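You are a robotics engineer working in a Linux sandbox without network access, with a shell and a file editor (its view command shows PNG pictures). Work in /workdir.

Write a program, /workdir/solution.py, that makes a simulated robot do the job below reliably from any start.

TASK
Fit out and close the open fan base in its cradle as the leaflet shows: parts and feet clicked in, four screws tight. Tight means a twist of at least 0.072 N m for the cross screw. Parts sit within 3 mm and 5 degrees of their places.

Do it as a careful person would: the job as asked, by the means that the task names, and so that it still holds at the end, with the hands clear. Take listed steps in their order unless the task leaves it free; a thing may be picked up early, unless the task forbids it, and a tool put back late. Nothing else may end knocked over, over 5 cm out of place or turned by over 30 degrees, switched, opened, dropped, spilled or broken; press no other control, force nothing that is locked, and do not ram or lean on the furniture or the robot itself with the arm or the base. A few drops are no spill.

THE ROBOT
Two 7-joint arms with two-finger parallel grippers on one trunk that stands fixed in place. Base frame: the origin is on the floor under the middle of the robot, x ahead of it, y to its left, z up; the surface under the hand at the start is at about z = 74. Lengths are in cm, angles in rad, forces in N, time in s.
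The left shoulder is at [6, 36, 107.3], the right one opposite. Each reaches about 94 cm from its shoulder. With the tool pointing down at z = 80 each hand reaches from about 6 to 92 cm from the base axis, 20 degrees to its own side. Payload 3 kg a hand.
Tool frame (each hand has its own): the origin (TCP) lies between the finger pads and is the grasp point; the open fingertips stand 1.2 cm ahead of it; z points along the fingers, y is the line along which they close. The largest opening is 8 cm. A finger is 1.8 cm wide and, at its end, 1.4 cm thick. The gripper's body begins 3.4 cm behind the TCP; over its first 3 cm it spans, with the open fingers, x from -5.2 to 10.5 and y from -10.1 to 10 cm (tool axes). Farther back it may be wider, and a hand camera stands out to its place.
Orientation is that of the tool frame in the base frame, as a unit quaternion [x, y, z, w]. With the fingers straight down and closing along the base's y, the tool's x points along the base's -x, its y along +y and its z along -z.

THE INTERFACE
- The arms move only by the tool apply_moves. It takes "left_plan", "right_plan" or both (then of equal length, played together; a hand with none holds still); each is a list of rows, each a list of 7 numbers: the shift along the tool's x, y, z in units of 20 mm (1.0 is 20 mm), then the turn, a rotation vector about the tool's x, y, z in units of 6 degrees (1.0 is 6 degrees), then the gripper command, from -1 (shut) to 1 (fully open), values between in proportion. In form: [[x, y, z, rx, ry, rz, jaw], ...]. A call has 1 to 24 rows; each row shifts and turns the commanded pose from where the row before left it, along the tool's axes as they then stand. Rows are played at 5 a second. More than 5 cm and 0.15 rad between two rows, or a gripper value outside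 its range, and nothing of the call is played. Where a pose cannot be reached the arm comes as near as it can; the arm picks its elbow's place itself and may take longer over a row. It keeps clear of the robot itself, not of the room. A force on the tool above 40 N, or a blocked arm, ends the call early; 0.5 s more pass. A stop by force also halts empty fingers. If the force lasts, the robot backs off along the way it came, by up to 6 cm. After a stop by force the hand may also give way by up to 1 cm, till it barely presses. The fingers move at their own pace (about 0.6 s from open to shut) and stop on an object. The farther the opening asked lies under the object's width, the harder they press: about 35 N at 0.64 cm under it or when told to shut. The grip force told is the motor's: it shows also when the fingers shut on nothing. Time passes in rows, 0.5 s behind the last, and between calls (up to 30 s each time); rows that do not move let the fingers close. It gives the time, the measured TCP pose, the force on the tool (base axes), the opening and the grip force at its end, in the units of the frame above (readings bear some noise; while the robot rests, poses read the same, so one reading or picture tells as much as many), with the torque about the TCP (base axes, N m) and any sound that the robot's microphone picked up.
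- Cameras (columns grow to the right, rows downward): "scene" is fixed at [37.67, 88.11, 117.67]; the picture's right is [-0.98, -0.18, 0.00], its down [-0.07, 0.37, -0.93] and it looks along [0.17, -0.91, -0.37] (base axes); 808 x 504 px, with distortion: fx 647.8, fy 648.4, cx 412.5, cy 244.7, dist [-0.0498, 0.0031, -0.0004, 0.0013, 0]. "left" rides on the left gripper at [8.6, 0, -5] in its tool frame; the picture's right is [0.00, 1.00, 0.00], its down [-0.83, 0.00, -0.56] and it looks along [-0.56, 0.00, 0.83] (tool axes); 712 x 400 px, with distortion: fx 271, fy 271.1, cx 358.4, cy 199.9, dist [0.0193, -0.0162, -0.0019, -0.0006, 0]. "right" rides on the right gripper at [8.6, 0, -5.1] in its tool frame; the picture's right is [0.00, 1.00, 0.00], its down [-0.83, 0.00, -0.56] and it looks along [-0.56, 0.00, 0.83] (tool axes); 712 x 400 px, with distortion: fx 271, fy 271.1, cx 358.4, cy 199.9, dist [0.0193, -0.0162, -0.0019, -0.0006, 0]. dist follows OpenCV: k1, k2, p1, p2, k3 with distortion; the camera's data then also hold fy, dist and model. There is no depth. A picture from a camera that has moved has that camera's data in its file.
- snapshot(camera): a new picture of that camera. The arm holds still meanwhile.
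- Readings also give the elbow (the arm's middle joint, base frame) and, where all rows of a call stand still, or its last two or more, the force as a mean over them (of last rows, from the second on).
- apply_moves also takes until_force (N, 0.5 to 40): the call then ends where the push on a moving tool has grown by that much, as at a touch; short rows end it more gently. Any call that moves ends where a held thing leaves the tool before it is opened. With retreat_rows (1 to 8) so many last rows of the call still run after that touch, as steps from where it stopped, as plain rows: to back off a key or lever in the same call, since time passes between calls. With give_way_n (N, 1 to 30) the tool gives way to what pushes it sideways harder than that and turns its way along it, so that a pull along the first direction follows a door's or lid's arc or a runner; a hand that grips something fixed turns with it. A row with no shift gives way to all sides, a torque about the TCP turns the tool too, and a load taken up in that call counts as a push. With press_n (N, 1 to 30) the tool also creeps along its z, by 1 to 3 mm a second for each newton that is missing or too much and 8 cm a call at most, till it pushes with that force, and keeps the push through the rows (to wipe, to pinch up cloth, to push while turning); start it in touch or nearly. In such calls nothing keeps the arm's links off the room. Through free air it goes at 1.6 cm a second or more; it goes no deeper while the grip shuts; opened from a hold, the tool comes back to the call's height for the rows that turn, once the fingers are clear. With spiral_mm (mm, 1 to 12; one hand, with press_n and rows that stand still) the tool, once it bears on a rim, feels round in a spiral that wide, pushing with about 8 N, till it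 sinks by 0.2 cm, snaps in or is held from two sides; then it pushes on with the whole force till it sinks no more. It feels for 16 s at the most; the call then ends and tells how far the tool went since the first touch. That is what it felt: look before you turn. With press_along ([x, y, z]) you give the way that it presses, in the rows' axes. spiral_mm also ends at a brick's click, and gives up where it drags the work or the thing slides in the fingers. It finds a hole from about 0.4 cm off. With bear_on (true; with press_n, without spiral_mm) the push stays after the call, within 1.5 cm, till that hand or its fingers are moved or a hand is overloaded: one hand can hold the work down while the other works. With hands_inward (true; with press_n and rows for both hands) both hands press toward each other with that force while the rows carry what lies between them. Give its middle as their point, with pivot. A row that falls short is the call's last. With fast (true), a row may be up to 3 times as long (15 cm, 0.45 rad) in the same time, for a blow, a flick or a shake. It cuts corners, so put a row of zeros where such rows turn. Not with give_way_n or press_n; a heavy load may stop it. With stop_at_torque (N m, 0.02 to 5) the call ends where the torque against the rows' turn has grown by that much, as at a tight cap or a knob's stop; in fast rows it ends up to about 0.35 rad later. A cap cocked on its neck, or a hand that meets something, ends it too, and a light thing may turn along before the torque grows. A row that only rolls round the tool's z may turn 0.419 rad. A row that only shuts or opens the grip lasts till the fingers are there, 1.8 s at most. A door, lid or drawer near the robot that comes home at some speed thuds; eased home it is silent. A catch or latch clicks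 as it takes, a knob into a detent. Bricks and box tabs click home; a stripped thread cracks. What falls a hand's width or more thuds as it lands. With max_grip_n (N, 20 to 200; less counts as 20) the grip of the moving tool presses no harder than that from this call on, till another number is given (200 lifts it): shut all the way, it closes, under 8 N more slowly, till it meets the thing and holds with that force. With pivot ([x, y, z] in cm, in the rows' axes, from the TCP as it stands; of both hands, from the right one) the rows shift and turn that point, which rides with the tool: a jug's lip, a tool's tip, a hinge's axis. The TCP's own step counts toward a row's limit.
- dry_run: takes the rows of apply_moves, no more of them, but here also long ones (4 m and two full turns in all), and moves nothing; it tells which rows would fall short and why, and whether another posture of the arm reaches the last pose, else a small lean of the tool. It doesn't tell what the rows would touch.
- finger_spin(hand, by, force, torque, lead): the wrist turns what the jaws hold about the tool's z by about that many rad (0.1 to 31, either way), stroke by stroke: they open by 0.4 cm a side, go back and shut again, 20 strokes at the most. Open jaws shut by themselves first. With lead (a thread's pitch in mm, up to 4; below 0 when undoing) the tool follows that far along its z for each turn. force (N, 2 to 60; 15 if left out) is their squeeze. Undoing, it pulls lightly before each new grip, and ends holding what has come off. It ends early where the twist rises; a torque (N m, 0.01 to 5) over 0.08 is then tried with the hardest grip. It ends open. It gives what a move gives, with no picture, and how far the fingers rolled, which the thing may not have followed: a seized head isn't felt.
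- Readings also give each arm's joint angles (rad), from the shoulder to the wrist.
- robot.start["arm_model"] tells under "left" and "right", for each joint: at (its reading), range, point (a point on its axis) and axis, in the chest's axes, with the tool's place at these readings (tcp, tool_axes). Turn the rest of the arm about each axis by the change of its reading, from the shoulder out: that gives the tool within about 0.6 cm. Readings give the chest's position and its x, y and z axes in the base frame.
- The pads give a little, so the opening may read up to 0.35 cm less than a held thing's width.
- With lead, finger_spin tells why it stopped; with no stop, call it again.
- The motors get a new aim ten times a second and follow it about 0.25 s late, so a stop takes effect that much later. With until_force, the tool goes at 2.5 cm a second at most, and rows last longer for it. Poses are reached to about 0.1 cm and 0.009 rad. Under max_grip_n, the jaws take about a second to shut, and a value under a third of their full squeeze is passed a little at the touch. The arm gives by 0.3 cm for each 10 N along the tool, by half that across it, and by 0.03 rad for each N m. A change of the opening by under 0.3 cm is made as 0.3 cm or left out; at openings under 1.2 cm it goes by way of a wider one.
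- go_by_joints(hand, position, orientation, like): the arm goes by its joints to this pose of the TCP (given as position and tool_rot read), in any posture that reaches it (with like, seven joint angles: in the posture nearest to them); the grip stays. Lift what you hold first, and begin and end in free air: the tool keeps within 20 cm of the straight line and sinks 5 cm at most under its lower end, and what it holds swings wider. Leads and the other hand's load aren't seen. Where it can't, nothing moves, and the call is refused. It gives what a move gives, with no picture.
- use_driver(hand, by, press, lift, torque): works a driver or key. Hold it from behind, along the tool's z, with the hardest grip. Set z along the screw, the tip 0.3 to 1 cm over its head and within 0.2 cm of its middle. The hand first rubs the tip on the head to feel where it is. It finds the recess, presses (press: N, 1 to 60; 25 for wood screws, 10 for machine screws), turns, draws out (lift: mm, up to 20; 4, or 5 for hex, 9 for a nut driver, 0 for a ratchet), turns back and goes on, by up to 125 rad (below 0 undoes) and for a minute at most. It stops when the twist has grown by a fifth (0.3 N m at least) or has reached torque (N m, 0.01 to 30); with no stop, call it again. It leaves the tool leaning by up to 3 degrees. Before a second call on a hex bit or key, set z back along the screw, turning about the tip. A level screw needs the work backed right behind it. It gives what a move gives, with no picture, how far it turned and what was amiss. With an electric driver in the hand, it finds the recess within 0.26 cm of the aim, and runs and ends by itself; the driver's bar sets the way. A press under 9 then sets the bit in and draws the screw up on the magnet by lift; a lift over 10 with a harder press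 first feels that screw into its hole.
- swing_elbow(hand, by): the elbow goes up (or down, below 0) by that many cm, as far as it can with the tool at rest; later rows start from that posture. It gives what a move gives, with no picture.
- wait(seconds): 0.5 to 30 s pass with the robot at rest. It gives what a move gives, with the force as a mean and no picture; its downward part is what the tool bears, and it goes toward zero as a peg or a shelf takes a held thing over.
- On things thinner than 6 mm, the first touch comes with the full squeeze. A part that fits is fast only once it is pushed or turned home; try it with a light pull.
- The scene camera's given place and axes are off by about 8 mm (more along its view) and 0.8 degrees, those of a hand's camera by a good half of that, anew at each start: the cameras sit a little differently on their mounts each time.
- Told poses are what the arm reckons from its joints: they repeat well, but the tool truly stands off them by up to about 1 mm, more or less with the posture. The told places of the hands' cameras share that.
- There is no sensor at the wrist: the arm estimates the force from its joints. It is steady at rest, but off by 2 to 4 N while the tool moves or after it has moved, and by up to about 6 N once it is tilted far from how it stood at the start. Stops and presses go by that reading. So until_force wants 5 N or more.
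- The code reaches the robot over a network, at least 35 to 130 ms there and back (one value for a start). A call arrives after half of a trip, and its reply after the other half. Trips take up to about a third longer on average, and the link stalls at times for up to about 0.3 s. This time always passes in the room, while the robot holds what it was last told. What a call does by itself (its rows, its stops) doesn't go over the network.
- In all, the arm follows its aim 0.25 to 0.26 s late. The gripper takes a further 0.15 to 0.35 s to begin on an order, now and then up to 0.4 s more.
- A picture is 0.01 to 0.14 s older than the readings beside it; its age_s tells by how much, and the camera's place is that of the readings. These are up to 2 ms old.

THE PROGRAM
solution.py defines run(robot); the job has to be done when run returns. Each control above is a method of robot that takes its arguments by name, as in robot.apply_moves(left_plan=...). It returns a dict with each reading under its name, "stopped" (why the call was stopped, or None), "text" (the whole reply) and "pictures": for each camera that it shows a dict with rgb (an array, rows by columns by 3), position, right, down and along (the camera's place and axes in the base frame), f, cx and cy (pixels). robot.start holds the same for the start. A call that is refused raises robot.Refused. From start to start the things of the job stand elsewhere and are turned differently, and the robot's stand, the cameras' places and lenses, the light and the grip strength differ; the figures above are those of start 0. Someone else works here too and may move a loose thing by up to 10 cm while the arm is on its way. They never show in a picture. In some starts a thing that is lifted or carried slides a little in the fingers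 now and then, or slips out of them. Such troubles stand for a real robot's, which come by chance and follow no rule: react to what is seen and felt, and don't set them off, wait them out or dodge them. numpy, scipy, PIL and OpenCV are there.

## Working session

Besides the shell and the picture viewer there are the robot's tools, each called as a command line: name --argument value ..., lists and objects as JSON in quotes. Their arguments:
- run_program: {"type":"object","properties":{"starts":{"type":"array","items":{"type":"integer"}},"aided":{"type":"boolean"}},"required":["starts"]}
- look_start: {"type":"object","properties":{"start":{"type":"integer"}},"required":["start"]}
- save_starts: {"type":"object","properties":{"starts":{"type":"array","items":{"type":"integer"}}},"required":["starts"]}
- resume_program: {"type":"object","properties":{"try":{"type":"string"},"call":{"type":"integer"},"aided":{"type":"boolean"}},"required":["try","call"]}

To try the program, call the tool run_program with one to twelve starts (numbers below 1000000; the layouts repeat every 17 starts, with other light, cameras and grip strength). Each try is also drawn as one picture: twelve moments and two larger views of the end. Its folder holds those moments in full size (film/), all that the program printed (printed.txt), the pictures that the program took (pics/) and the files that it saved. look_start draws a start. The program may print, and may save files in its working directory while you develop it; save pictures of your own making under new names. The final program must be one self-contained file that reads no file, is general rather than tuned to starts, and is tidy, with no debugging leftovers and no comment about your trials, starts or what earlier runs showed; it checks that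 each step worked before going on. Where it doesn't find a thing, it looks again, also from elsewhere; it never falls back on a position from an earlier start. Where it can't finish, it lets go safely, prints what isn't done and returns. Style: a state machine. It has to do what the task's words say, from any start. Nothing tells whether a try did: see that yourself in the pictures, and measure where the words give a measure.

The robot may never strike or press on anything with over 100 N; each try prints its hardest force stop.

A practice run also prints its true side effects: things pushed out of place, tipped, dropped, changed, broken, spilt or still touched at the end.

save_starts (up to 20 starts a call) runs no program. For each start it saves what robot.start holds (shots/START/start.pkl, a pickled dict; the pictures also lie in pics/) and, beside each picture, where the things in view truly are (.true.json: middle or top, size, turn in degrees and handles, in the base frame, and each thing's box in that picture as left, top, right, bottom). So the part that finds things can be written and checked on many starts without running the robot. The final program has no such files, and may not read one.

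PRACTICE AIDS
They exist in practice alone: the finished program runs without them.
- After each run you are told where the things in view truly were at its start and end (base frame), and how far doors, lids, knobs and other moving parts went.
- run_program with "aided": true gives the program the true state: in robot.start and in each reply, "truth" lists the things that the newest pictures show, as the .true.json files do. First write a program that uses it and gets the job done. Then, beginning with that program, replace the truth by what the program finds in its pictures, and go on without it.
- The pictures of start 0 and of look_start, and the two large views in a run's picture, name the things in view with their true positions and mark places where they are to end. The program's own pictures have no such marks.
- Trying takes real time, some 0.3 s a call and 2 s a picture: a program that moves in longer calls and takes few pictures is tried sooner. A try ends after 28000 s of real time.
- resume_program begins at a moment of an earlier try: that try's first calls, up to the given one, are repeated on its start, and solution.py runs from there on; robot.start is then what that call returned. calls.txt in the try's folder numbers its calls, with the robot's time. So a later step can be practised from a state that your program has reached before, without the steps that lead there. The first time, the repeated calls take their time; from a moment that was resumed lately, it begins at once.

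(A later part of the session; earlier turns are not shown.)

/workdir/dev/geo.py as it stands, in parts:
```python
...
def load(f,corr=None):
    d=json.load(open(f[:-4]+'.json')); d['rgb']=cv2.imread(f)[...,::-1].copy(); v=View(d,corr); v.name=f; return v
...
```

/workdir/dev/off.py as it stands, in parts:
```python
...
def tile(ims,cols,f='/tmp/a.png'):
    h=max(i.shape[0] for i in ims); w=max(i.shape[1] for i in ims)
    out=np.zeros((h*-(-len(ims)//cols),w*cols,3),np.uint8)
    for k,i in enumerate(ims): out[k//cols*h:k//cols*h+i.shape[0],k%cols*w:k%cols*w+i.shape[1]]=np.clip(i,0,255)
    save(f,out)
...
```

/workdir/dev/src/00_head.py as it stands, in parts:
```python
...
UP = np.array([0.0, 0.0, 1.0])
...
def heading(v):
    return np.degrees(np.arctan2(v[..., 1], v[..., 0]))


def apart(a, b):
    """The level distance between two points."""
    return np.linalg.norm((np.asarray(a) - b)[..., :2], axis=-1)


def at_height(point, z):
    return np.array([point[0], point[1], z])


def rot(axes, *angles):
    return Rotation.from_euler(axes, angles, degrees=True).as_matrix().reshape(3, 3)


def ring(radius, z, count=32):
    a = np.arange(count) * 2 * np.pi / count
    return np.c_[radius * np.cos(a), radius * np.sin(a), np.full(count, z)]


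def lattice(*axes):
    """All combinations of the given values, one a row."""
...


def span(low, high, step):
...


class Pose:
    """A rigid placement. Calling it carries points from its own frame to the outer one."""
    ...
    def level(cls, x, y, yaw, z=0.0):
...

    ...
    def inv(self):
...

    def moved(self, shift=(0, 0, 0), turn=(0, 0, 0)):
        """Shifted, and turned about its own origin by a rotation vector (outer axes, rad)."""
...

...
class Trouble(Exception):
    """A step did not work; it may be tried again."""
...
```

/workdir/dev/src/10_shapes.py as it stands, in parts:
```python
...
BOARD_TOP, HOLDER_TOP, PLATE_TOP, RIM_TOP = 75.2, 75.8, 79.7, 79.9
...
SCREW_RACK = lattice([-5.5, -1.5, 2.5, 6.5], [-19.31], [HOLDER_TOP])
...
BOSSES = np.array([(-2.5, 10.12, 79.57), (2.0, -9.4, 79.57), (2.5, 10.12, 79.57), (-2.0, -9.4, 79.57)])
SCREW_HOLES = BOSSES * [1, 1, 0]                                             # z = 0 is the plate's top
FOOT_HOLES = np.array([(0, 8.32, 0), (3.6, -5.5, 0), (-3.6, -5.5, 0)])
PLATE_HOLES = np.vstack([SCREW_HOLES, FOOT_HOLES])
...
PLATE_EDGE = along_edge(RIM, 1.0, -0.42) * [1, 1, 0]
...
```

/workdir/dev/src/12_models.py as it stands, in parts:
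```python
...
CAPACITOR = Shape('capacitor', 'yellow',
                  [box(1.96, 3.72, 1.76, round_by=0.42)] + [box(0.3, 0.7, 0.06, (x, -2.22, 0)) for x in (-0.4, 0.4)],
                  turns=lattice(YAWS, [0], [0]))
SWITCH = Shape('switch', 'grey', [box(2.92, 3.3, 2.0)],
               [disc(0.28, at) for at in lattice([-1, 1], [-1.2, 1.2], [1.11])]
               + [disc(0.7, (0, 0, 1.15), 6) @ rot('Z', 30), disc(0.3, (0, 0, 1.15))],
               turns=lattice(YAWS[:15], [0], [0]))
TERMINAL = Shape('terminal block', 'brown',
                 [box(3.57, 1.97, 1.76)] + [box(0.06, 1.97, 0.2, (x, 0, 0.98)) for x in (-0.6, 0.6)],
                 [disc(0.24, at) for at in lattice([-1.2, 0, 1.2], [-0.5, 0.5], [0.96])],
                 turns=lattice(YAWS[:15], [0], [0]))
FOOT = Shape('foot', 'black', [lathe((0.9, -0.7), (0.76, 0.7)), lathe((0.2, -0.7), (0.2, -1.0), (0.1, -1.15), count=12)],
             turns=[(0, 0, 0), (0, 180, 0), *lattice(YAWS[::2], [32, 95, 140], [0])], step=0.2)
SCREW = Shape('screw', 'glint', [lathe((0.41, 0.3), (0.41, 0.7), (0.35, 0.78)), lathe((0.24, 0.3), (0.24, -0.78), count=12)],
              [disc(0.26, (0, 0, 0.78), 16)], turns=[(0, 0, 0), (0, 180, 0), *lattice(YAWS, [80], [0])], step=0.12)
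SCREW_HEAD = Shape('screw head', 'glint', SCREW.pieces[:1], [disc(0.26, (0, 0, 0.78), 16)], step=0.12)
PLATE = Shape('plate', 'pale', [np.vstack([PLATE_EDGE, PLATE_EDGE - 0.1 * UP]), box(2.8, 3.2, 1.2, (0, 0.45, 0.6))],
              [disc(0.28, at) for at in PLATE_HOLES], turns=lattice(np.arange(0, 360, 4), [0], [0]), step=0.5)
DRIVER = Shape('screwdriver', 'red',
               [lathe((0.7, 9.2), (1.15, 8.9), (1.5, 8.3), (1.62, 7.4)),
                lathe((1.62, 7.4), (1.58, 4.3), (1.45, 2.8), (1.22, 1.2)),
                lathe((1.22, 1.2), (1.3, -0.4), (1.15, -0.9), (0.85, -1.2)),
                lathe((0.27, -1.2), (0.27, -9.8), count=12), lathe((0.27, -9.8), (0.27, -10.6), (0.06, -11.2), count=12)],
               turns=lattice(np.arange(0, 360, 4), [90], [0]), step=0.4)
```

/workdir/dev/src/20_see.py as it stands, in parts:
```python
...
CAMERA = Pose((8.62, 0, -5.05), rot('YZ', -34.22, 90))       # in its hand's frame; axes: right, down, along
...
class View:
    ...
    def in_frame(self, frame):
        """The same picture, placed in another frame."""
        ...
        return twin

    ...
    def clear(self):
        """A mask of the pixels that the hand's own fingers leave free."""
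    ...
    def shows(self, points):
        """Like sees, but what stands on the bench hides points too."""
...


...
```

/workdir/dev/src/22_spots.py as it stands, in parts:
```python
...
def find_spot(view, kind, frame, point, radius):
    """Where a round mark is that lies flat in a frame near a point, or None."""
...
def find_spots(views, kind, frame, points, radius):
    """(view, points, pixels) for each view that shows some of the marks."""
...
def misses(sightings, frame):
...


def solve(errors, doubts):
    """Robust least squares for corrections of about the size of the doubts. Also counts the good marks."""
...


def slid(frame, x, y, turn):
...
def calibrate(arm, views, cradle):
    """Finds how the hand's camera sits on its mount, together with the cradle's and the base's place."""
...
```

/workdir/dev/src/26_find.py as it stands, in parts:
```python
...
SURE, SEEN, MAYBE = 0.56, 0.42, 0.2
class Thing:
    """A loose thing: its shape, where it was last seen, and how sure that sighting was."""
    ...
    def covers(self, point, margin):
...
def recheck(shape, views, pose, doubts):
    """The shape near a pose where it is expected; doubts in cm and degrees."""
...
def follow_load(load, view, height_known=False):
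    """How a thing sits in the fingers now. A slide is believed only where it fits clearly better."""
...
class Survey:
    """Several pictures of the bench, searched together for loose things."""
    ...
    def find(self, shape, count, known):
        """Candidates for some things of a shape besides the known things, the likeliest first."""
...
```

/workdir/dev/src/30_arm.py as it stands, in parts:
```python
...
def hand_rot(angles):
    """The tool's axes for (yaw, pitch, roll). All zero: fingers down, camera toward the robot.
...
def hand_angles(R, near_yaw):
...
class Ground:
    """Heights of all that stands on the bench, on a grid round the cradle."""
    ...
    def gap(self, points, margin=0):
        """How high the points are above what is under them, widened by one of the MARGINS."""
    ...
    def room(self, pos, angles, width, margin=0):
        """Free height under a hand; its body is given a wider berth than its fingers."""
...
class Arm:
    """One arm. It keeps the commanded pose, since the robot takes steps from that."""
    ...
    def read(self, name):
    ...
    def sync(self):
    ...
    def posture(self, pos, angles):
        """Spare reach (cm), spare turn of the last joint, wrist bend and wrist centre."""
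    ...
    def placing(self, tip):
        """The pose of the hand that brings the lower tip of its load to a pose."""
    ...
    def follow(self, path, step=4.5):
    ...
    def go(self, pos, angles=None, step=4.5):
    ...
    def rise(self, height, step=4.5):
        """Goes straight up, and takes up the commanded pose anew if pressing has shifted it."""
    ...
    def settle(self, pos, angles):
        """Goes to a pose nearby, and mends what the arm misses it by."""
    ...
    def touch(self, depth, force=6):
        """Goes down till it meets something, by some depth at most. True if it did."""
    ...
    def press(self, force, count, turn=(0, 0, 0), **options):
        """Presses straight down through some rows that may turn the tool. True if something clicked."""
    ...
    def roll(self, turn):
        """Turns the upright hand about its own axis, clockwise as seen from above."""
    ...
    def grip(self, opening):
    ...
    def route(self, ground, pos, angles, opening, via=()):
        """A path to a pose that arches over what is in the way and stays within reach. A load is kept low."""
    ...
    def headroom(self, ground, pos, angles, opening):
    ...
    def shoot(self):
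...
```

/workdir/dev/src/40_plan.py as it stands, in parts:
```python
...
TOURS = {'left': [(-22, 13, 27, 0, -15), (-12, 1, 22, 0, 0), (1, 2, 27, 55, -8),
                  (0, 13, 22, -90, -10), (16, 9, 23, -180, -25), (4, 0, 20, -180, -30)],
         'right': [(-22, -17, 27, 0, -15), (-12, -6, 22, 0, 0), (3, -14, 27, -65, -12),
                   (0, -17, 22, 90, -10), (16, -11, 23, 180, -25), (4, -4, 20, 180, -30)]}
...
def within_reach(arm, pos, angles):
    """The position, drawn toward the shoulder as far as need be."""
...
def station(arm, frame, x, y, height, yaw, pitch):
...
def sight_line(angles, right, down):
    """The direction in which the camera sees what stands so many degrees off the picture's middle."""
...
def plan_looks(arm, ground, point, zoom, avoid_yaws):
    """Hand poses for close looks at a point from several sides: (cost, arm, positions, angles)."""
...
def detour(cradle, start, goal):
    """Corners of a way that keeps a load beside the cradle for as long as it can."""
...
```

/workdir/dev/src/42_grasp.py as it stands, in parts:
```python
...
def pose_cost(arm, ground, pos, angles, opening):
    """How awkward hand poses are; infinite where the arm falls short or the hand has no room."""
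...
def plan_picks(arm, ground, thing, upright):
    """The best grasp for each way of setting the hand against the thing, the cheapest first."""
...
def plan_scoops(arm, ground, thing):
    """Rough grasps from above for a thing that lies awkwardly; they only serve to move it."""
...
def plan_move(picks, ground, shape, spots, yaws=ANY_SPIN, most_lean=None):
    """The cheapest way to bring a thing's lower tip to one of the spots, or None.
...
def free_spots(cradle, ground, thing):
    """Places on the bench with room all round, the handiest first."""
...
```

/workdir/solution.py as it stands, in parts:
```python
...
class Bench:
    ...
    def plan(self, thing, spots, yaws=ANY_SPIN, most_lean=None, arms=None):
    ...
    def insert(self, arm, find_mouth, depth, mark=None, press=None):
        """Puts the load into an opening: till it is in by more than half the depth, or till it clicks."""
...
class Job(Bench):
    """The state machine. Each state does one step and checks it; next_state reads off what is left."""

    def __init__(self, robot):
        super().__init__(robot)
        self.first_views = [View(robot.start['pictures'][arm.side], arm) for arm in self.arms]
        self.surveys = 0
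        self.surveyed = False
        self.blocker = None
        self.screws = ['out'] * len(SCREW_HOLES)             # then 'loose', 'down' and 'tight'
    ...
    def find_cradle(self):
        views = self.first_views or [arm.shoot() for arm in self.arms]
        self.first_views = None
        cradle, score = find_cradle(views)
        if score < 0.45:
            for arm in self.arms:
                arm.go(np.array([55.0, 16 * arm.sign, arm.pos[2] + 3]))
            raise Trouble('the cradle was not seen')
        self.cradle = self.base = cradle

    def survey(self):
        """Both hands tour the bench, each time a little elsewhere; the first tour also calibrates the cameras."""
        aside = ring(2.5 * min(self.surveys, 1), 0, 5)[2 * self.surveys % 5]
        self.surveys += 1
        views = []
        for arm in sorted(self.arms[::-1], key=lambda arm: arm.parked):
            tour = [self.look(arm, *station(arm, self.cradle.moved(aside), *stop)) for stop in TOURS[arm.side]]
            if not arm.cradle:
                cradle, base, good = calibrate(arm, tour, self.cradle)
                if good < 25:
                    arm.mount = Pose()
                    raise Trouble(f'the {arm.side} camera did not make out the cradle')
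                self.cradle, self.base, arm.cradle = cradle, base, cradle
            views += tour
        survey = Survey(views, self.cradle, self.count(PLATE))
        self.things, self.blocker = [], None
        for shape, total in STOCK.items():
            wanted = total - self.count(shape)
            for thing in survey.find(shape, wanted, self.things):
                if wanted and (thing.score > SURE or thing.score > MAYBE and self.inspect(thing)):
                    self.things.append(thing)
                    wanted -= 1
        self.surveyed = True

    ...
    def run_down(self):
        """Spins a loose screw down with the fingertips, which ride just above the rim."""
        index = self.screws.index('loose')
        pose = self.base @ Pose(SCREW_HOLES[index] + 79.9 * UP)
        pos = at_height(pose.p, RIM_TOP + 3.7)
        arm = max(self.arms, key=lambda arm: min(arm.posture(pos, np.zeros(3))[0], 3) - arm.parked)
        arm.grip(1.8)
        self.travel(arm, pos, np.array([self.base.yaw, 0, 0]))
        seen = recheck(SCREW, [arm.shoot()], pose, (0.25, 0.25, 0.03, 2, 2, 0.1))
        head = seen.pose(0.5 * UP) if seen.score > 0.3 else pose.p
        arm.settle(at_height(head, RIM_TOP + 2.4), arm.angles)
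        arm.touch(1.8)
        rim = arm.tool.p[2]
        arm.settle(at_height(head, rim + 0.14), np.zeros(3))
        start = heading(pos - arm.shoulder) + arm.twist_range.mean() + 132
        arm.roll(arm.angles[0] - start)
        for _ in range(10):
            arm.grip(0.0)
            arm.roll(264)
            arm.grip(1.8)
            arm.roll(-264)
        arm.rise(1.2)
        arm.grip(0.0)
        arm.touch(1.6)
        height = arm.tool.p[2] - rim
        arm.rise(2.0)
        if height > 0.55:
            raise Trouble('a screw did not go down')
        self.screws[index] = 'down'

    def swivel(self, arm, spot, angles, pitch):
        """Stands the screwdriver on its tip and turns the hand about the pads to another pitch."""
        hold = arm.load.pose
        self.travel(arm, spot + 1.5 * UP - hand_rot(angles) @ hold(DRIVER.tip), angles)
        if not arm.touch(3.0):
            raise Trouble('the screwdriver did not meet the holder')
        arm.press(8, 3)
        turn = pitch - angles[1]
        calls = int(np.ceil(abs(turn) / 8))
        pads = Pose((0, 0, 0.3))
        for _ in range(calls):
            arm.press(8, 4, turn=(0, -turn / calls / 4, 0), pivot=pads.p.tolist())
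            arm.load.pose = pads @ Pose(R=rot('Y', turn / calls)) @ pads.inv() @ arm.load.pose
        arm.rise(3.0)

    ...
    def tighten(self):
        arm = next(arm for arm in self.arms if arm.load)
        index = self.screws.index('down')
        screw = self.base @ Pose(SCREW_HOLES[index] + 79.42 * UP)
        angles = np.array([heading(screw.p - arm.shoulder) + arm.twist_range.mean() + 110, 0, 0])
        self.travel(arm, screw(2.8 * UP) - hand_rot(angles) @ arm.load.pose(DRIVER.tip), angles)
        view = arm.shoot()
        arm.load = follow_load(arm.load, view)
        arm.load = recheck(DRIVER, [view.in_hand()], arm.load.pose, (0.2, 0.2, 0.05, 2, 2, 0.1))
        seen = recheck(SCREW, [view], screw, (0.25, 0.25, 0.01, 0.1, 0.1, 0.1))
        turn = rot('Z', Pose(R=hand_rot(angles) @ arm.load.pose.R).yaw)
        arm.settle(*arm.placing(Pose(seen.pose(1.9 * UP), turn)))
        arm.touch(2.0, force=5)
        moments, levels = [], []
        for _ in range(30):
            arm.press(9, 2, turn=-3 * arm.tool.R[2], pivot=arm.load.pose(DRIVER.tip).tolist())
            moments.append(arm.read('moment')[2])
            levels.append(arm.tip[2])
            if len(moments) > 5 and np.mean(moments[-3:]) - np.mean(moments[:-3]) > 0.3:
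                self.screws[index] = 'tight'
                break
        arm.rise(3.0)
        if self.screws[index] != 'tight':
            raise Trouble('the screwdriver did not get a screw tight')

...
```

```bash
cd /workdir/dev; cat > src/50_hands.py <<'EOF'


# ---------------------------------------------------------------------------------- handling

NUDGES = np.vstack([np.zeros((2, 3)), ring(0.13, 0, 6)[[0, 3, 1, 4, 2, 5]], ring(0.25, 0, 2)])


class Bench:
    """What is known of the bench, and the ways of looking at and handling the things on it."""

    def __init__(self, robot):
        self.robot = robot
        self.arms = [Arm(robot, 'left'), Arm(robot, 'right')]
        self.cradle = self.base = None
        self.things = []                       # loose on the bench
        self.fitted = []                       # in the base, with poses in its frame
        self.lost = None                       # where a thing went missing
        self.blocker = None                    # a thing that has to be moved out of the way
        self.maps = {}

    @property
    def carrier(self):
        return next((arm for arm in self.arms if arm.load), None)

    def count(self, shape):
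        return sum(thing.shape is shape for thing in self.fitted)

    def loose(self, shape):
        return [thing for thing in self.things if thing.shape is shape]

    def others(self, thing=None):
        """The other things, loose or fitted, but for the plate."""
        placed = [Thing(part.shape, self.base @ part.pose) for part in self.fitted]
        return [other for other in self.things + placed if other is not thing and other.shape is not PLATE]

    def free_holes(self, holes):
        free = [all(apart(part.pose.p, hole) > 1 for part in self.fitted) for hole in holes]
        return holes[free] + PLATE_TOP * UP

    def ground(self, things=None):
        things = self.things if things is None else things
        key = self.cradle, self.base, *(thing.pose for thing in things + self.fitted)
        if key not in self.maps:
            solids = [s for thing in things for s in thing.solids]
            solids += [self.base(s) for part in self.fitted for s in part.solids]
            self.maps = dict(list(self.maps.items())[-3:])
            self.maps[key] = Ground(self.cradle, self.count(PLATE), solids)
        return self.maps[key]

    def ground_round(self, thing):
        return self.ground([other for other in self.things if other is not thing])

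    def support(self, shape):
        """What a thing of this shape may lie on."""
        return self.ground([] if shape is PLATE else self.loose(PLATE))

    def park(self, arm):
        if not arm.parked:
            arm.follow(arm.route(self.ground(), np.array([38.0, 50 * arm.sign, 108]), np.zeros(3), arm.jaw))
            arm.parked = True

    def travel(self, arm, pos, angles, opening=0.0):
        """Only one arm is over the bench at a time."""
        self.park(self.arms[arm is self.arms[0]])
        arm.parked = False
        via = detour(self.cradle, arm.pos, pos) if arm.load and arm.load.shape.small else ()
        arm.follow(arm.route(self.ground(), pos, angles, opening, via), opening=opening)

    def look(self, arm, pos, angles):
        self.travel(arm, pos, angles, 0.0 if arm.load else 8.0)
        return arm.shoot()

    def look_down_at(self, arm, point, angles, distance):
        pos = within_reach(arm, point - sight_line(angles, 0, -15) * distance - hand_rot(angles) @ CAMERA.p, angles)
        free = arm.headroom(self.ground(), pos, angles, 0.0 if arm.load else 8.0)
        return self.look(arm, pos + UP * max(0, 1 - free), angles)

    def look_closely(self, point, ground, zoom, used_yaws):
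        """Pictures of a place from a side that has not been used yet; none if no hand gets there."""
        plans = [plan_looks(arm, ground, point, zoom, used_yaws) for arm in self.arms]
        cost, arm, stations, angles = min(plans, key=lambda plan: plan[0])
        used_yaws.append(angles[0])
        views = [self.look(arm, pos, angles) for pos in stations if cost < np.inf]
        for view in views:
            view.ground = ground
        return views

    def inspect(self, thing):
        """Measures a thing from close by, from a second side if need be. False if it is not there."""
        shape, yaws = thing.shape, []
        for _ in range(2):
            views = self.look_closely(thing.pose.p, self.ground_round(thing), 1 if shape.small else 1.7, yaws)
            if not views:
                break
            seen = identify(shape, views, self.support(shape), thing.pose.p, self.others(thing))
            if seen.score > SEEN:
                thing.pose = Pose(seen.pose.p, rot('Z', seen.pose.yaw)) if seen.pose.tilt < 6 else seen.pose
                return True
            if seen.score < 0.3:
                break
        return False

    def confirm(self, thing):
        if not self.inspect(thing):
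            self.things.remove(thing)
            self.lost = thing.pose.p
            raise Trouble(f'the {thing.shape.name} is not where it was')
        return thing

    def fetch(self, shape):
        """The handiest loose thing of a shape, freshly measured."""
        arm = min(self.arms, key=lambda arm: arm.parked)
        return self.confirm(min(self.loose(shape), key=lambda thing: thing.pose.tilt + apart(thing.pose.p, arm.shoulder)))

    def track_base(self, views):
        """The base has play in its cradle: finds it anew by its open holes. Gives how many were seen."""
        kind, holes = ('eye', self.free_holes(PLATE_HOLES)) if self.count(PLATE) else ('boss', BOSSES)
        sightings = find_spots(views, kind, self.base, holes, 0.9)
        change, good = solve(lambda x: misses(sightings, slid(self.base, *x[:3]).moved(x[3] * UP)),
                             np.array([0.3, 0.3, 0.03, 0.02]))
        self.base = slid(self.base, *change[:3])
        return good

    def look_at_ends(self, arm, angles, reach, distance):
        ends = sorted(self.base([(0, reach, RIM_TOP), (0, -reach, RIM_TOP)]), key=lambda end: apart(end, arm.pos))
        return [self.look_down_at(arm, end, angles, distance) for end in ends]

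    def measure_base(self, arm, angles):
        if not any(self.track_base(self.look_at_ends(arm, angles, 9.8, distance)) >= 3 for distance in (10.5, 14)):
            raise Trouble('the bosses of the base were not seen')

    def picks(self, thing, upright=True, arms=None):
        ground = self.ground_round(thing)
        return [pick for arm in arms or self.arms for pick in plan_picks(arm, ground, thing, upright)]

    def take(self, thing, pick):
        arm, shape, pose = pick.arm, thing.shape, thing.pose
        self.travel(arm, pick.pos + 2.5 * UP, pick.angles, pick.opening)
        view = arm.shoot()
        view.ground = self.ground_round(thing)
        if view.shows(pose(shape.points)).mean() > 0.6:
            seen = recheck(shape, [view], pose, (0.12, 0.12, 0.01, 0.05, 0.05, 0.5))
            if seen.score < 0.25:
                raise Trouble(f'the {shape.name} has moved')
            pose = seen.pose if seen.score > SEEN else pose
        tool = pose @ pick.hold.inv()
        arm.settle(tool.p + 2.5 * UP, hand_angles(tool.R, pick.angles[0]))
        if arm.touch(2.5, force=8) and arm.pos[2] > tool.p[2] + 0.3:
            raise Trouble(f'the fingers met something on their way to the {shape.name}')
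        off = tool.R.T @ (tool.p - arm.tool.p)
        arm.grip(0.0)
        if arm.width < 0.3 or (pick.lean is not None and abs(arm.width - pick.width) > 0.15 + 0.06 * pick.width):
            arm.grip(pick.opening)
            raise Trouble(f'the fingers did not get hold of the {shape.name}')
        self.things.remove(thing)
        arm.pick, arm.load = pick, Thing(shape, pick.hold.moved(off * [1, 0, 1]))
        arm.rise(1.5, step=0.5)

    def release(self, arm, spare=0.6):
        """Opens the hand and lifts it clear. Gives the thing as it stood at that moment."""
        thing = Thing(arm.load.shape, arm.tool @ arm.load.pose)
        arm.let_go(max(arm.width + spare, 1.4))
        arm.rise(3.2, step=1.0)
        return thing

    def set_down(self, arm, pos, angles, height=1.5, spare=0.6):
        self.travel(arm, pos + height * UP, angles)
        arm.touch(height + 1.0)
        self.things.append(self.release(arm, spare))

    def sight(self, arm, mouth, height, back, height_known=False):
        """Holds the load above and behind an opening, and sees how it sits in the fingers."""
        pos, angles = arm.placing(mouth)
        pos = pos + rot('Z', angles[0]) @ [back, 0, height]
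        view = self.look(arm, pos + UP * max(0, 0.2 - self.ground().room(pos, angles, arm.width)), angles)
        arm.load = follow_load(arm.load, view, height_known)
        return view

    def offer(self, arm, mouth, nudge=(0, 0, 0)):
        """Lowers the load's tip into an opening till it touches. Gives how deep it went.

        The mouth is the pose of the tip at the opening's top.
        """
        pos, angles = arm.placing(mouth)
        arm.settle(pos + 0.35 * UP + rot('Z', angles[0]) @ nudge, angles)
        arm.touch(1.6)
        return mouth.p[2] - arm.tip[2]

    def probe(self, arm, mouth):
        """Touches a flat spot beside an opening with the load's tip, which tells how far it sticks out."""
        ground, (pos, angles) = self.ground(), arm.placing(mouth)
        shifts = ring(1.4, 0, 16)
        patches = mouth.p + shifts[:, None] + ring(0.5 + arm.load.shape.width / 2, 0, 12)
        merit = np.minimum(ground.room(pos + shifts, angles, arm.width, 1), 1) - np.abs(ground.gap(patches)).sum(1) * 5
        self.travel(arm, pos + shifts[merit.argmax()] + UP, angles)
        if not arm.touch(1.8, force=5):
            raise Trouble(f'the {arm.load.shape.name} sits too deep in the fingers')
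        arm.tip_is_at(mouth.p[2])
        arm.rise(0.6)

    def stick_in(self, arm, hole, turn, depth):
        """Puts a screw or a foot into a hole of the plate or the rack. A foot has to click."""
        in_plate = hole[2] > HOLDER_TOP

        def expected():
            return Pose((self.base if in_plate else arm.cradle)(hole), turn)
        for attempt, nudge in enumerate(NUDGES):
            if attempt < 2:
                self.probe(arm, expected())
            view = self.sight(arm, expected(), 0.5, 0.55 + arm.load.shape.width / 2, height_known=True)
            if in_plate:
                self.track_base([view])
            seen = find_spot(view, 'eye' if in_plate else 'hole', Pose(), expected().p, 0.45)
            sunk = self.offer(arm, expected() if seen is None else Pose(seen, turn), nudge)
            if sunk > depth and (arm.load.shape is SCREW or arm.push_home()):
                return self.release(arm)
            arm.rise(1.6)
        raise Trouble(f'the {arm.load.shape.name} did not go into its hole')

    def plan_racking(self, picks, ground, thing=None):
        """A way to stand a screw in a free hole of the rack, or None."""
        free = [hole for hole in self.cradle(SCREW_RACK)
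                if all(apart(hole, other.pose.p) > (0.5 if other is thing else 2.5) for other in self.things)]
        return plan_move(picks, ground, SCREW, np.array(free) - 0.2 * UP, most_lean=66) if free else None

    def rack(self, move):
        hole = SCREW_RACK[apart(self.cradle(SCREW_RACK), move.spot).argmin()]
        self.stick_in(move.pick.arm, hole, move.turn, 0.15)
        self.things.append(Thing(SCREW, Pose(self.cradle(hole) + 0.2 * UP)))

    def shift(self, thing):
        """Moves a thing to where it is out of the way and easier to take, and turns it toward upright."""
        ground = self.ground_round(thing)
        move = self.plan_racking(self.picks(thing), ground, thing) if thing.shape is SCREW else None
        if move:
            self.take(thing, move.pick)
            return self.rack(move)
        picks = self.picks(thing, thing.pose.tilt < 6)
        if thing.shape.small:
            picks += [pick for arm in self.arms for pick in plan_scoops(arm, ground, thing)]
        move = plan_move(picks, ground, thing.shape, free_spots(self.cradle, ground, thing))
        if move:
            self.take(thing, move.pick)
            return self.set_down(move.pick.arm, move.pos, move.angles)
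        near = [other for other in self.things
                if other is not thing and other.shape.small and apart(other.pose.p, thing.pose.p) < 12]
        self.blocker = min(near, key=lambda other: apart(other.pose.p, thing.pose.p), default=None)
        raise Trouble(f'no hand can take the {thing.shape.name}')
EOF
cat > src/60_job.py <<'EOF'


# ---------------------------------------------------------------------------------- the job

STOCK = {PLATE: 1, DRIVER: 1, CAPACITOR: 1, TERMINAL: 1, SWITCH: 1, FOOT: 3, SCREW: 4}
# The parts in the leaflet's order: the mouth of each pocket, the yaws at which the part may sit
# in it, and the hand's yaw against the part that takes it by its narrow sides.
POCKETS = {CAPACITOR: ((0, 5.6, 77.8), [0], 90), SWITCH: ((0, -0.4, 77.8), [0, 180], 90),
           TERMINAL: ((0, -5.9, 77.8), [0, 180], 0)}
SCREW_LOOSE, SCREW_DOWN, FOOT_HOME = 79.9, 79.42, 80.4       # heights of their middles
TWIST = 0.24                                                 # N m, well above what is asked and the reading's noise
MOST_FAILURES, MOST_STEPS = 6, 90


class Job(Bench):
    """The state machine. Each state does one step and checks it; next_state reads off what is left."""

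    def __init__(self, robot):
        super().__init__(robot)
        self.tours = 0
        self.ruled_out = []                                  # sightings that a close look did not bear out
        self.screws = ['out'] * len(SCREW_HOLES)             # then 'loose', 'down' and 'tight'
        self.stand = None                                    # the move that stands the screwdriver on its tip
        self.failures = collections.Counter()                # of each state, in a row

    def lacking(self, shape):
        return STOCK[shape] - self.count(shape) - len(self.loose(shape))

    def next_step(self):
        """The leaflet's next step, and the shape of the loose thing that it needs."""
        for shape in POCKETS:
            if not self.count(shape):
                return self.fit_part, shape
        if not self.count(PLATE):
            return self.fit_plate, PLATE
        if 'loose' in self.screws:
            return self.run_down, None
        if 'out' in self.screws:
            return self.set_screw, SCREW
        if 'down' in self.screws:
            return (self.take_driver, DRIVER) if self.failures[self.tighten] < MOST_FAILURES else (None, None)
        if self.count(FOOT) < STOCK[FOOT]:
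            return self.fit_foot, FOOT
        return None, None

    def next_state(self):
        step, shape = self.next_step()
        if not self.cradle:
            return self.find_cradle
        if self.carrier and self.carrier.load.shape is DRIVER:
            return self.tighten if step == self.take_driver else self.return_driver
        if self.carrier:
            return self.put_back
        if step and any(map(self.lacking, STOCK)) and (self.failures[self.search] < 3 or (shape and not self.loose(shape))):
            return self.search
        return self.make_room if self.blocker else step

    def find_cradle(self):
        cradle, score = find_cradle([arm.shoot() for arm in self.arms])
        if score < 0.45:
            for arm in self.arms:
                arm.go(np.array([55.0, 16 * arm.sign, arm.pos[2] + 2]))
            raise Trouble('the cradle was not seen')
        self.cradle = self.base = cradle

    def tour(self):
        """Both hands look over the bench, each time from a little elsewhere; at first this calibrates the cameras."""
        aside = ring(2.5 * min(self.tours, 1), 0, 5)[2 * self.tours % 5]
        self.tours += 1
        views = []
        for arm in sorted(self.arms[::-1], key=lambda arm: arm.parked):
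            own = [self.look(arm, *station(arm, self.cradle.moved(aside), *stop)) for stop in TOURS[arm.side]]
            if not arm.cradle:
                cradle, base, good = calibrate(arm, own, self.cradle)
                if good < 25:
                    arm.mount = Pose()
                    raise Trouble(f'the {arm.side} camera did not make out the cradle')
                self.cradle, self.base, arm.cradle = cradle, base, cradle
            views += own
        return views

    def search(self):
        """Looks for the things that lack: round the place where one was lost, else over the whole bench."""
        views, yaws = [], [90 * self.failures[self.search]]
        for _ in range(0 if self.lost is None else 2):
            views += self.look_closely(self.lost - UP * self.ground().gap(self.lost + -UP), self.ground(), 1.5, yaws)
        if not views or self.failures[self.search]:
            views += self.tour()
        survey = Survey(views, self.cradle, self.ground([]), self.lost)
        for shape in filter(self.lacking, STOCK):
            found = survey.find(shape, self.lacking(shape), self.support(shape), self.others(), self.ruled_out)
            for thing in found[:self.lacking(shape) + 3]:
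                if not self.lacking(shape) or any(other.covers(thing.pose.p, 0.3) for other in self.others()):
                    continue
                if thing.score > SURE or self.inspect(thing):
                    self.things.append(thing)
                else:
                    self.ruled_out.append(thing)
        if any(map(self.lacking, STOCK)):
            raise Trouble('not found: ' + ', '.join(shape.name for shape in filter(self.lacking, STOCK)))
        self.lost = None

    def make_room(self):
        thing, self.blocker = self.blocker, None
        self.shift(self.confirm(thing))

    def put_back(self):
        arm = self.carrier
        racks = arm.load.shape is SCREW and arm.pick.lean is not None and not self.failures[self.put_back]
        move = self.plan_racking([arm.pick], self.ground()) if racks else None
        if move:
            return self.rack(move)
        self.set_down(arm, arm.pick.pos, arm.pick.angles)

    def fit_part(self):
        shape = self.next_step()[1]
        place, yaws, spin = POCKETS[shape]
        part = self.fetch(shape)
        picks = [pick for pick in self.picks(part) if pick.spin % 180 == spin]
        move = plan_move(picks, self.ground_round(part), shape, self.base([place]) - 0.8 * UP, yaws, most_lean=33)
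        if not move:
            return self.shift(part)
        arm, mouth = move.pick.arm, Pose(place, move.turn)
        self.measure_base(arm, move.angles)
        self.take(part, move.pick)
        for _ in range(3):
            self.sight(arm, self.base @ mouth, 1.2, 0.55)
            sunk = self.offer(arm, self.base @ mouth)
            if sunk > 0.2 and arm.push_home():
                self.fitted.append(Thing(shape, self.base.inv() @ self.release(arm).pose))
                return
            arm.rise(2.5)
            self.measure_base(arm, move.angles)
        raise Trouble(f'the {shape.name} did not click in')

    def fit_plate(self):
        plate, lid = self.loose(PLATE)[0], Thing(PLATE, self.base)
        for thing in self.things:
            corners = thing.pose(thing.shape.corners)
            if thing.shape.small and (lid.covers(thing.pose.p, 0.4) or any(plate.covers(p, 0.6) for p in corners)):
                self.blocker = thing
                return
        self.confirm(plate)
        move = plan_move(self.picks(plate), self.ground_round(plate), PLATE, self.base([PLATE_TOP * UP]),
                         [self.base.yaw], most_lean=33)
        if not move:
            return self.shift(plate)
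        arm = move.pick.arm
        self.measure_base(arm, move.angles)
        self.take(plate, move.pick)
        for nudge in NUDGES:
            self.sight(arm, self.base.moved(RIM_TOP * UP), 1.2, 0.0)
            if self.offer(arm, self.base.moved(RIM_TOP * UP), nudge) > 0.16:
                break
            arm.rise(1.0)
        self.things.append(self.release(arm))
        seen = recheck(PLATE, self.look_at_ends(arm, move.angles, 7, 13), self.things.pop().pose, (0.3, 0.3, 0.1, 1.5, 1.5, 2))
        if seen.pose(PLATE_EDGE)[:, 2].max() > RIM_TOP + 0.02:
            self.things.append(seen)
            self.take(seen, move.pick._replace(pos=seen.pose(move.pick.hold.inv().p), angles=move.angles))
            arm.pick = move.pick
            raise Trouble('the plate did not sink into the rim')
        self.base = Pose.level(*seen.pose.p[:2], seen.pose.yaw)
        self.fitted.append(Thing(PLATE, Pose(PLATE_TOP * UP)))

    def fill_hole(self, shape, holes, height, most_lean, depth):
        """Brings a loose screw or foot into one of the plate's holes. Gives which, or None if it was only shifted."""
        thing = self.fetch(shape)
        tips = self.base(self.free_holes(holes) * [1, 1, 0] + height * UP + shape.tip)
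        move = plan_move(self.picks(thing), self.ground_round(thing), shape, tips, most_lean=most_lean)
        if not move:
            return self.shift(thing)
        index = apart(self.base(holes), move.spot).argmin()
        self.take(thing, move.pick)
        self.stick_in(move.pick.arm, holes[index] + PLATE_TOP * UP, move.turn, depth)
        self.fitted.append(Thing(shape, Pose(holes[index] + height * UP)))
        return index

    def set_screw(self):
        index = self.fill_hole(SCREW, SCREW_HOLES, SCREW_LOOSE, 30, 0.22)
        if index is not None:
            self.screws[index] = 'loose'

    def fit_foot(self):
        self.fill_hole(FOOT, FOOT_HOLES, FOOT_HOME, 24, 0.12)

    def find_head(self, view, index, height):
        """The middle of a screw that stands in its hole."""
        self.track_base([view])
        expected = self.base @ Pose(SCREW_HOLES[index] + height * UP)
        seen = recheck(SCREW_HEAD, [view], expected, (0.12, 0.12, 0.01, 0.1, 0.1, 0.1))
        return seen.pose.p if seen.score > 0.3 else expected.p

    def run_down(self):
        """Spins a loose screw down with the fingertips, which ride just above the rim."""
        index, screw = self.screws.index('loose'), self.fitted[-1]
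        pos = self.base(SCREW_HOLES[index] + (RIM_TOP + 3.7) * UP)
        arm = max(self.arms, key=lambda arm: min(arm.posture(pos, np.zeros(3))[0], 3) - arm.parked)
        self.travel(arm, pos, np.zeros(3), 1.8)
        head = self.find_head(arm.shoot(), index, screw.pose.p[2])
        arm.settle(at_height(head, RIM_TOP + 2.4), arm.angles)
        arm.touch(1.8)
        rim = arm.tool.p[2]
        start = heading(pos - arm.shoulder) + arm.twist_range.mean() + 132
        for strokes in (9, 3, 3):
            arm.settle(at_height(head, rim + 0.14), arm.angles * [1, 0, 0])
            for _ in range(strokes):
                arm.roll(arm.angles[0] - start)
                arm.grip(0.0)
                if not 0.6 < arm.width < 1.0:
                    self.screws[index], self.lost = 'out', head
                    self.fitted.remove(screw)
                    raise Trouble('a screw has left its hole')
                arm.roll(264)
                arm.grip(1.8)
            arm.rise(1.2)
            arm.roll(arm.angles[0])
            arm.grip(0.0)
            arm.touch(1.6)
            proud = arm.tool.p[2] - rim - 0.31
            screw.pose = Pose(SCREW_HOLES[index] + (SCREW_DOWN + max(proud, 0)) * UP)
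            arm.rise(1.2)
            if proud < 0.05:
                self.screws[index] = 'down'
                return
            arm.grip(1.8)
        raise Trouble('a screw did not go down')

    def show_driver(self, arm, tip, yaw):
        """Holds the screwdriver upright with its tip at a point, and sees how it sits in the fingers."""
        angles = np.array([yaw, arm.lean, 0])
        view = self.look(arm, tip - hand_rot(angles) @ arm.load.pose(DRIVER.tip), angles)
        arm.load = follow_load(arm.load, view)
        return view

    def swivel(self, arm, lean):
        """Stands the screwdriver on its tip and turns the hand about the pads to another pitch."""
        spot, yaw = self.stand.spot + BIT_POINT * UP, self.stand.angles[0]
        self.show_driver(arm, spot + 3 * UP, yaw)
        angles = np.array([yaw, arm.lean, 0])
        arm.go(spot + 1.5 * UP - hand_rot(angles) @ arm.load.pose(DRIVER.tip), angles, step=2.0)
        if not arm.touch(3.0):
            raise Trouble('the screwdriver did not meet the holder')
        arm.press(8, 3)
        turn, pads = lean - arm.lean, Pose((0, 0, 0.3))
        calls = int(np.ceil(abs(turn) / 8))
        for _ in range(calls):
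            arm.press(8, 4, turn=(0, -turn / calls / 4, 0), pivot=pads.p.tolist())
            arm.load.pose = pads @ Pose(R=rot('Y', turn / calls)) @ pads.inv() @ arm.load.pose
        arm.angles = hand_angles(arm.tool.R, yaw)
        arm.rise(3.0)

    def take_driver(self):
        driver = self.fetch(DRIVER)
        above = self.base(SCREW_HOLES + (PLATE_TOP + 20) * UP)
        arms = [arm for arm in self.arms if arm.posture(above, np.zeros(3))[0].min() > 0.5]
        self.stand = plan_move(self.picks(driver, arms=arms), self.ground_round(driver), DRIVER,
                               self.cradle([(2.5, -21.2, HOLDER_TOP), (-2, -21.2, HOLDER_TOP)]), most_lean=100)
        if not self.stand:
            self.blame_neighbour(driver)
        self.take(driver, self.stand.pick)

    def tighten(self):
        """Sets the bit on a seated screw and turns till it has dropped into the cross and the twist has risen."""
        arm, index = self.carrier, self.screws.index('down')
        if abs(arm.lean) > 6:
            return self.swivel(arm, 0)
        hole = self.base(SCREW_HOLES[index] + PLATE_TOP * UP)
        yaw = heading(hole - arm.shoulder) + arm.twist_range.mean() + 110 - 20 * (self.failures[self.tighten] % 3)
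        view = self.show_driver(arm, hole + rot('Z', yaw) @ [1.0, 0, 2.8], yaw)
        if abs(arm.lean) > 6:
            return
        arm.load = recheck(DRIVER, [view.in_frame(view.tool)], arm.load.pose, (0.2, 0.2, 0.01, 2, 2, 0.1))
        head = self.find_head(view, index, SCREW_DOWN)
        arm.settle(*arm.placing(Pose(head + 2.1 * UP, rot('Z', (arm.tool @ arm.load.pose).yaw))))
        arm.touch(2.2, force=5)
        twists, tip = [0.0] * 3, arm.load.pose(DRIVER.tip).tolist()
        while np.mean(twists[-3:]) < TWIST and arm.posture(arm.pos, arm.angles)[1] > 12 and len(twists) < 36:
            arm.press(9, 2, turn=-3 * arm.tool.R[2], pivot=tip)
            twists.append(arm.read('moment')[2])
        arm.press(5, 2, turn=3.5 * arm.tool.R[2], pivot=tip)
        arm.rise(3.0, step=1.0)
        if np.mean(twists[-3:]) < TWIST:
            raise Trouble('the screwdriver did not get a screw tight')
        self.screws[index] = 'tight'

    def return_driver(self):
        """Lays the screwdriver down where it was, tip first."""
        arm, pick = self.carrier, self.carrier.pick
        lean = pick.lean - 8 * np.sign(pick.lean)
        if abs(arm.lean - lean) > 6:
            self.swivel(arm, lean)
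        shifts = lattice([0], span(-1.5, 1.5, 0.5), [0])
        angles = np.tile(pick.angles, (len(shifts), 1))
        cost = np.minimum(pose_cost(arm, self.ground(), pick.pos + shifts, angles, pick.opening), 99) + apart(shifts, 0) / 4
        self.set_down(arm, pick.pos + shifts[cost.argmin()], pick.angles, height=5.0, spare=1.2)

    def recover(self, trouble):
        """Frees the hands after a failed step."""
        for arm in self.arms:
            if isinstance(trouble, Slip) and arm.load:
                self.lost, arm.load = arm.tool(arm.load.pose.p), None
            if not arm.parked:
                arm.sync()
                if not arm.load and arm.jaw == 0:
                    arm.grip(arm.width + 1.2)
                arm.rise(2.0)

    def attempt(self, action, *arguments):
        """Runs an action. Gives the trouble that it met, if any."""
        try:
            action(*arguments)
        except (Trouble, self.robot.Refused) as trouble:
            print(f'{action.__name__}: {trouble}')
            return trouble
        return None

    def report(self):
        left = [f'the {shape.name} is not in' for shape in [*POCKETS, PLATE] if not self.count(shape)]
        left += [f'a screw is {stage}, not tight' for stage in self.screws if stage != 'tight']
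        left += ['a foot is not in'] * (STOCK[FOOT] - self.count(FOOT))
        print('Not done: ' + '; '.join(left) if left else 'Done: parts, plate and feet are in and the screws are tight.')

    def run(self):
        for _ in range(MOST_STEPS):
            state = self.next_state()
            if state is None or self.failures[state] >= MOST_FAILURES:
                break
            trouble = self.attempt(state)
            self.failures[state] = self.failures[state] + 1 if trouble else 0
            if trouble:
                self.attempt(self.recover, trouble)
        arm = self.carrier
        if arm:
            self.attempt(self.set_down, arm, arm.pick.pos, arm.pick.angles, 20.0)
        for arm in self.arms if self.cradle else ():
            self.attempt(self.park, arm)
        self.report()


def run(robot):
    Job(robot).run()
EOF
python - <<'EOF'
import sys; sys.path.insert(0,'/workdir/dev'); from ed import *
print(open('/workdir/dev/ed.py').read())
EOF
```

```text
def edit(p,*pairs):
    p='/workdir/dev/src/'+p; s=open(p).read()
    for a,b in pairs:
        assert s.count(a)==1,(p,s.count(a),a); s=s.replace(a,b)
    open(p,'w').write(s)
def between(p,a,b,new):
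    p='/workdir/dev/src/'+p; s=open(p).read(); i=s.index(a); j=s.index(b,i+1) if b else len(s)
    open(p,'w').write(s[:i]+new+s[j:])
```

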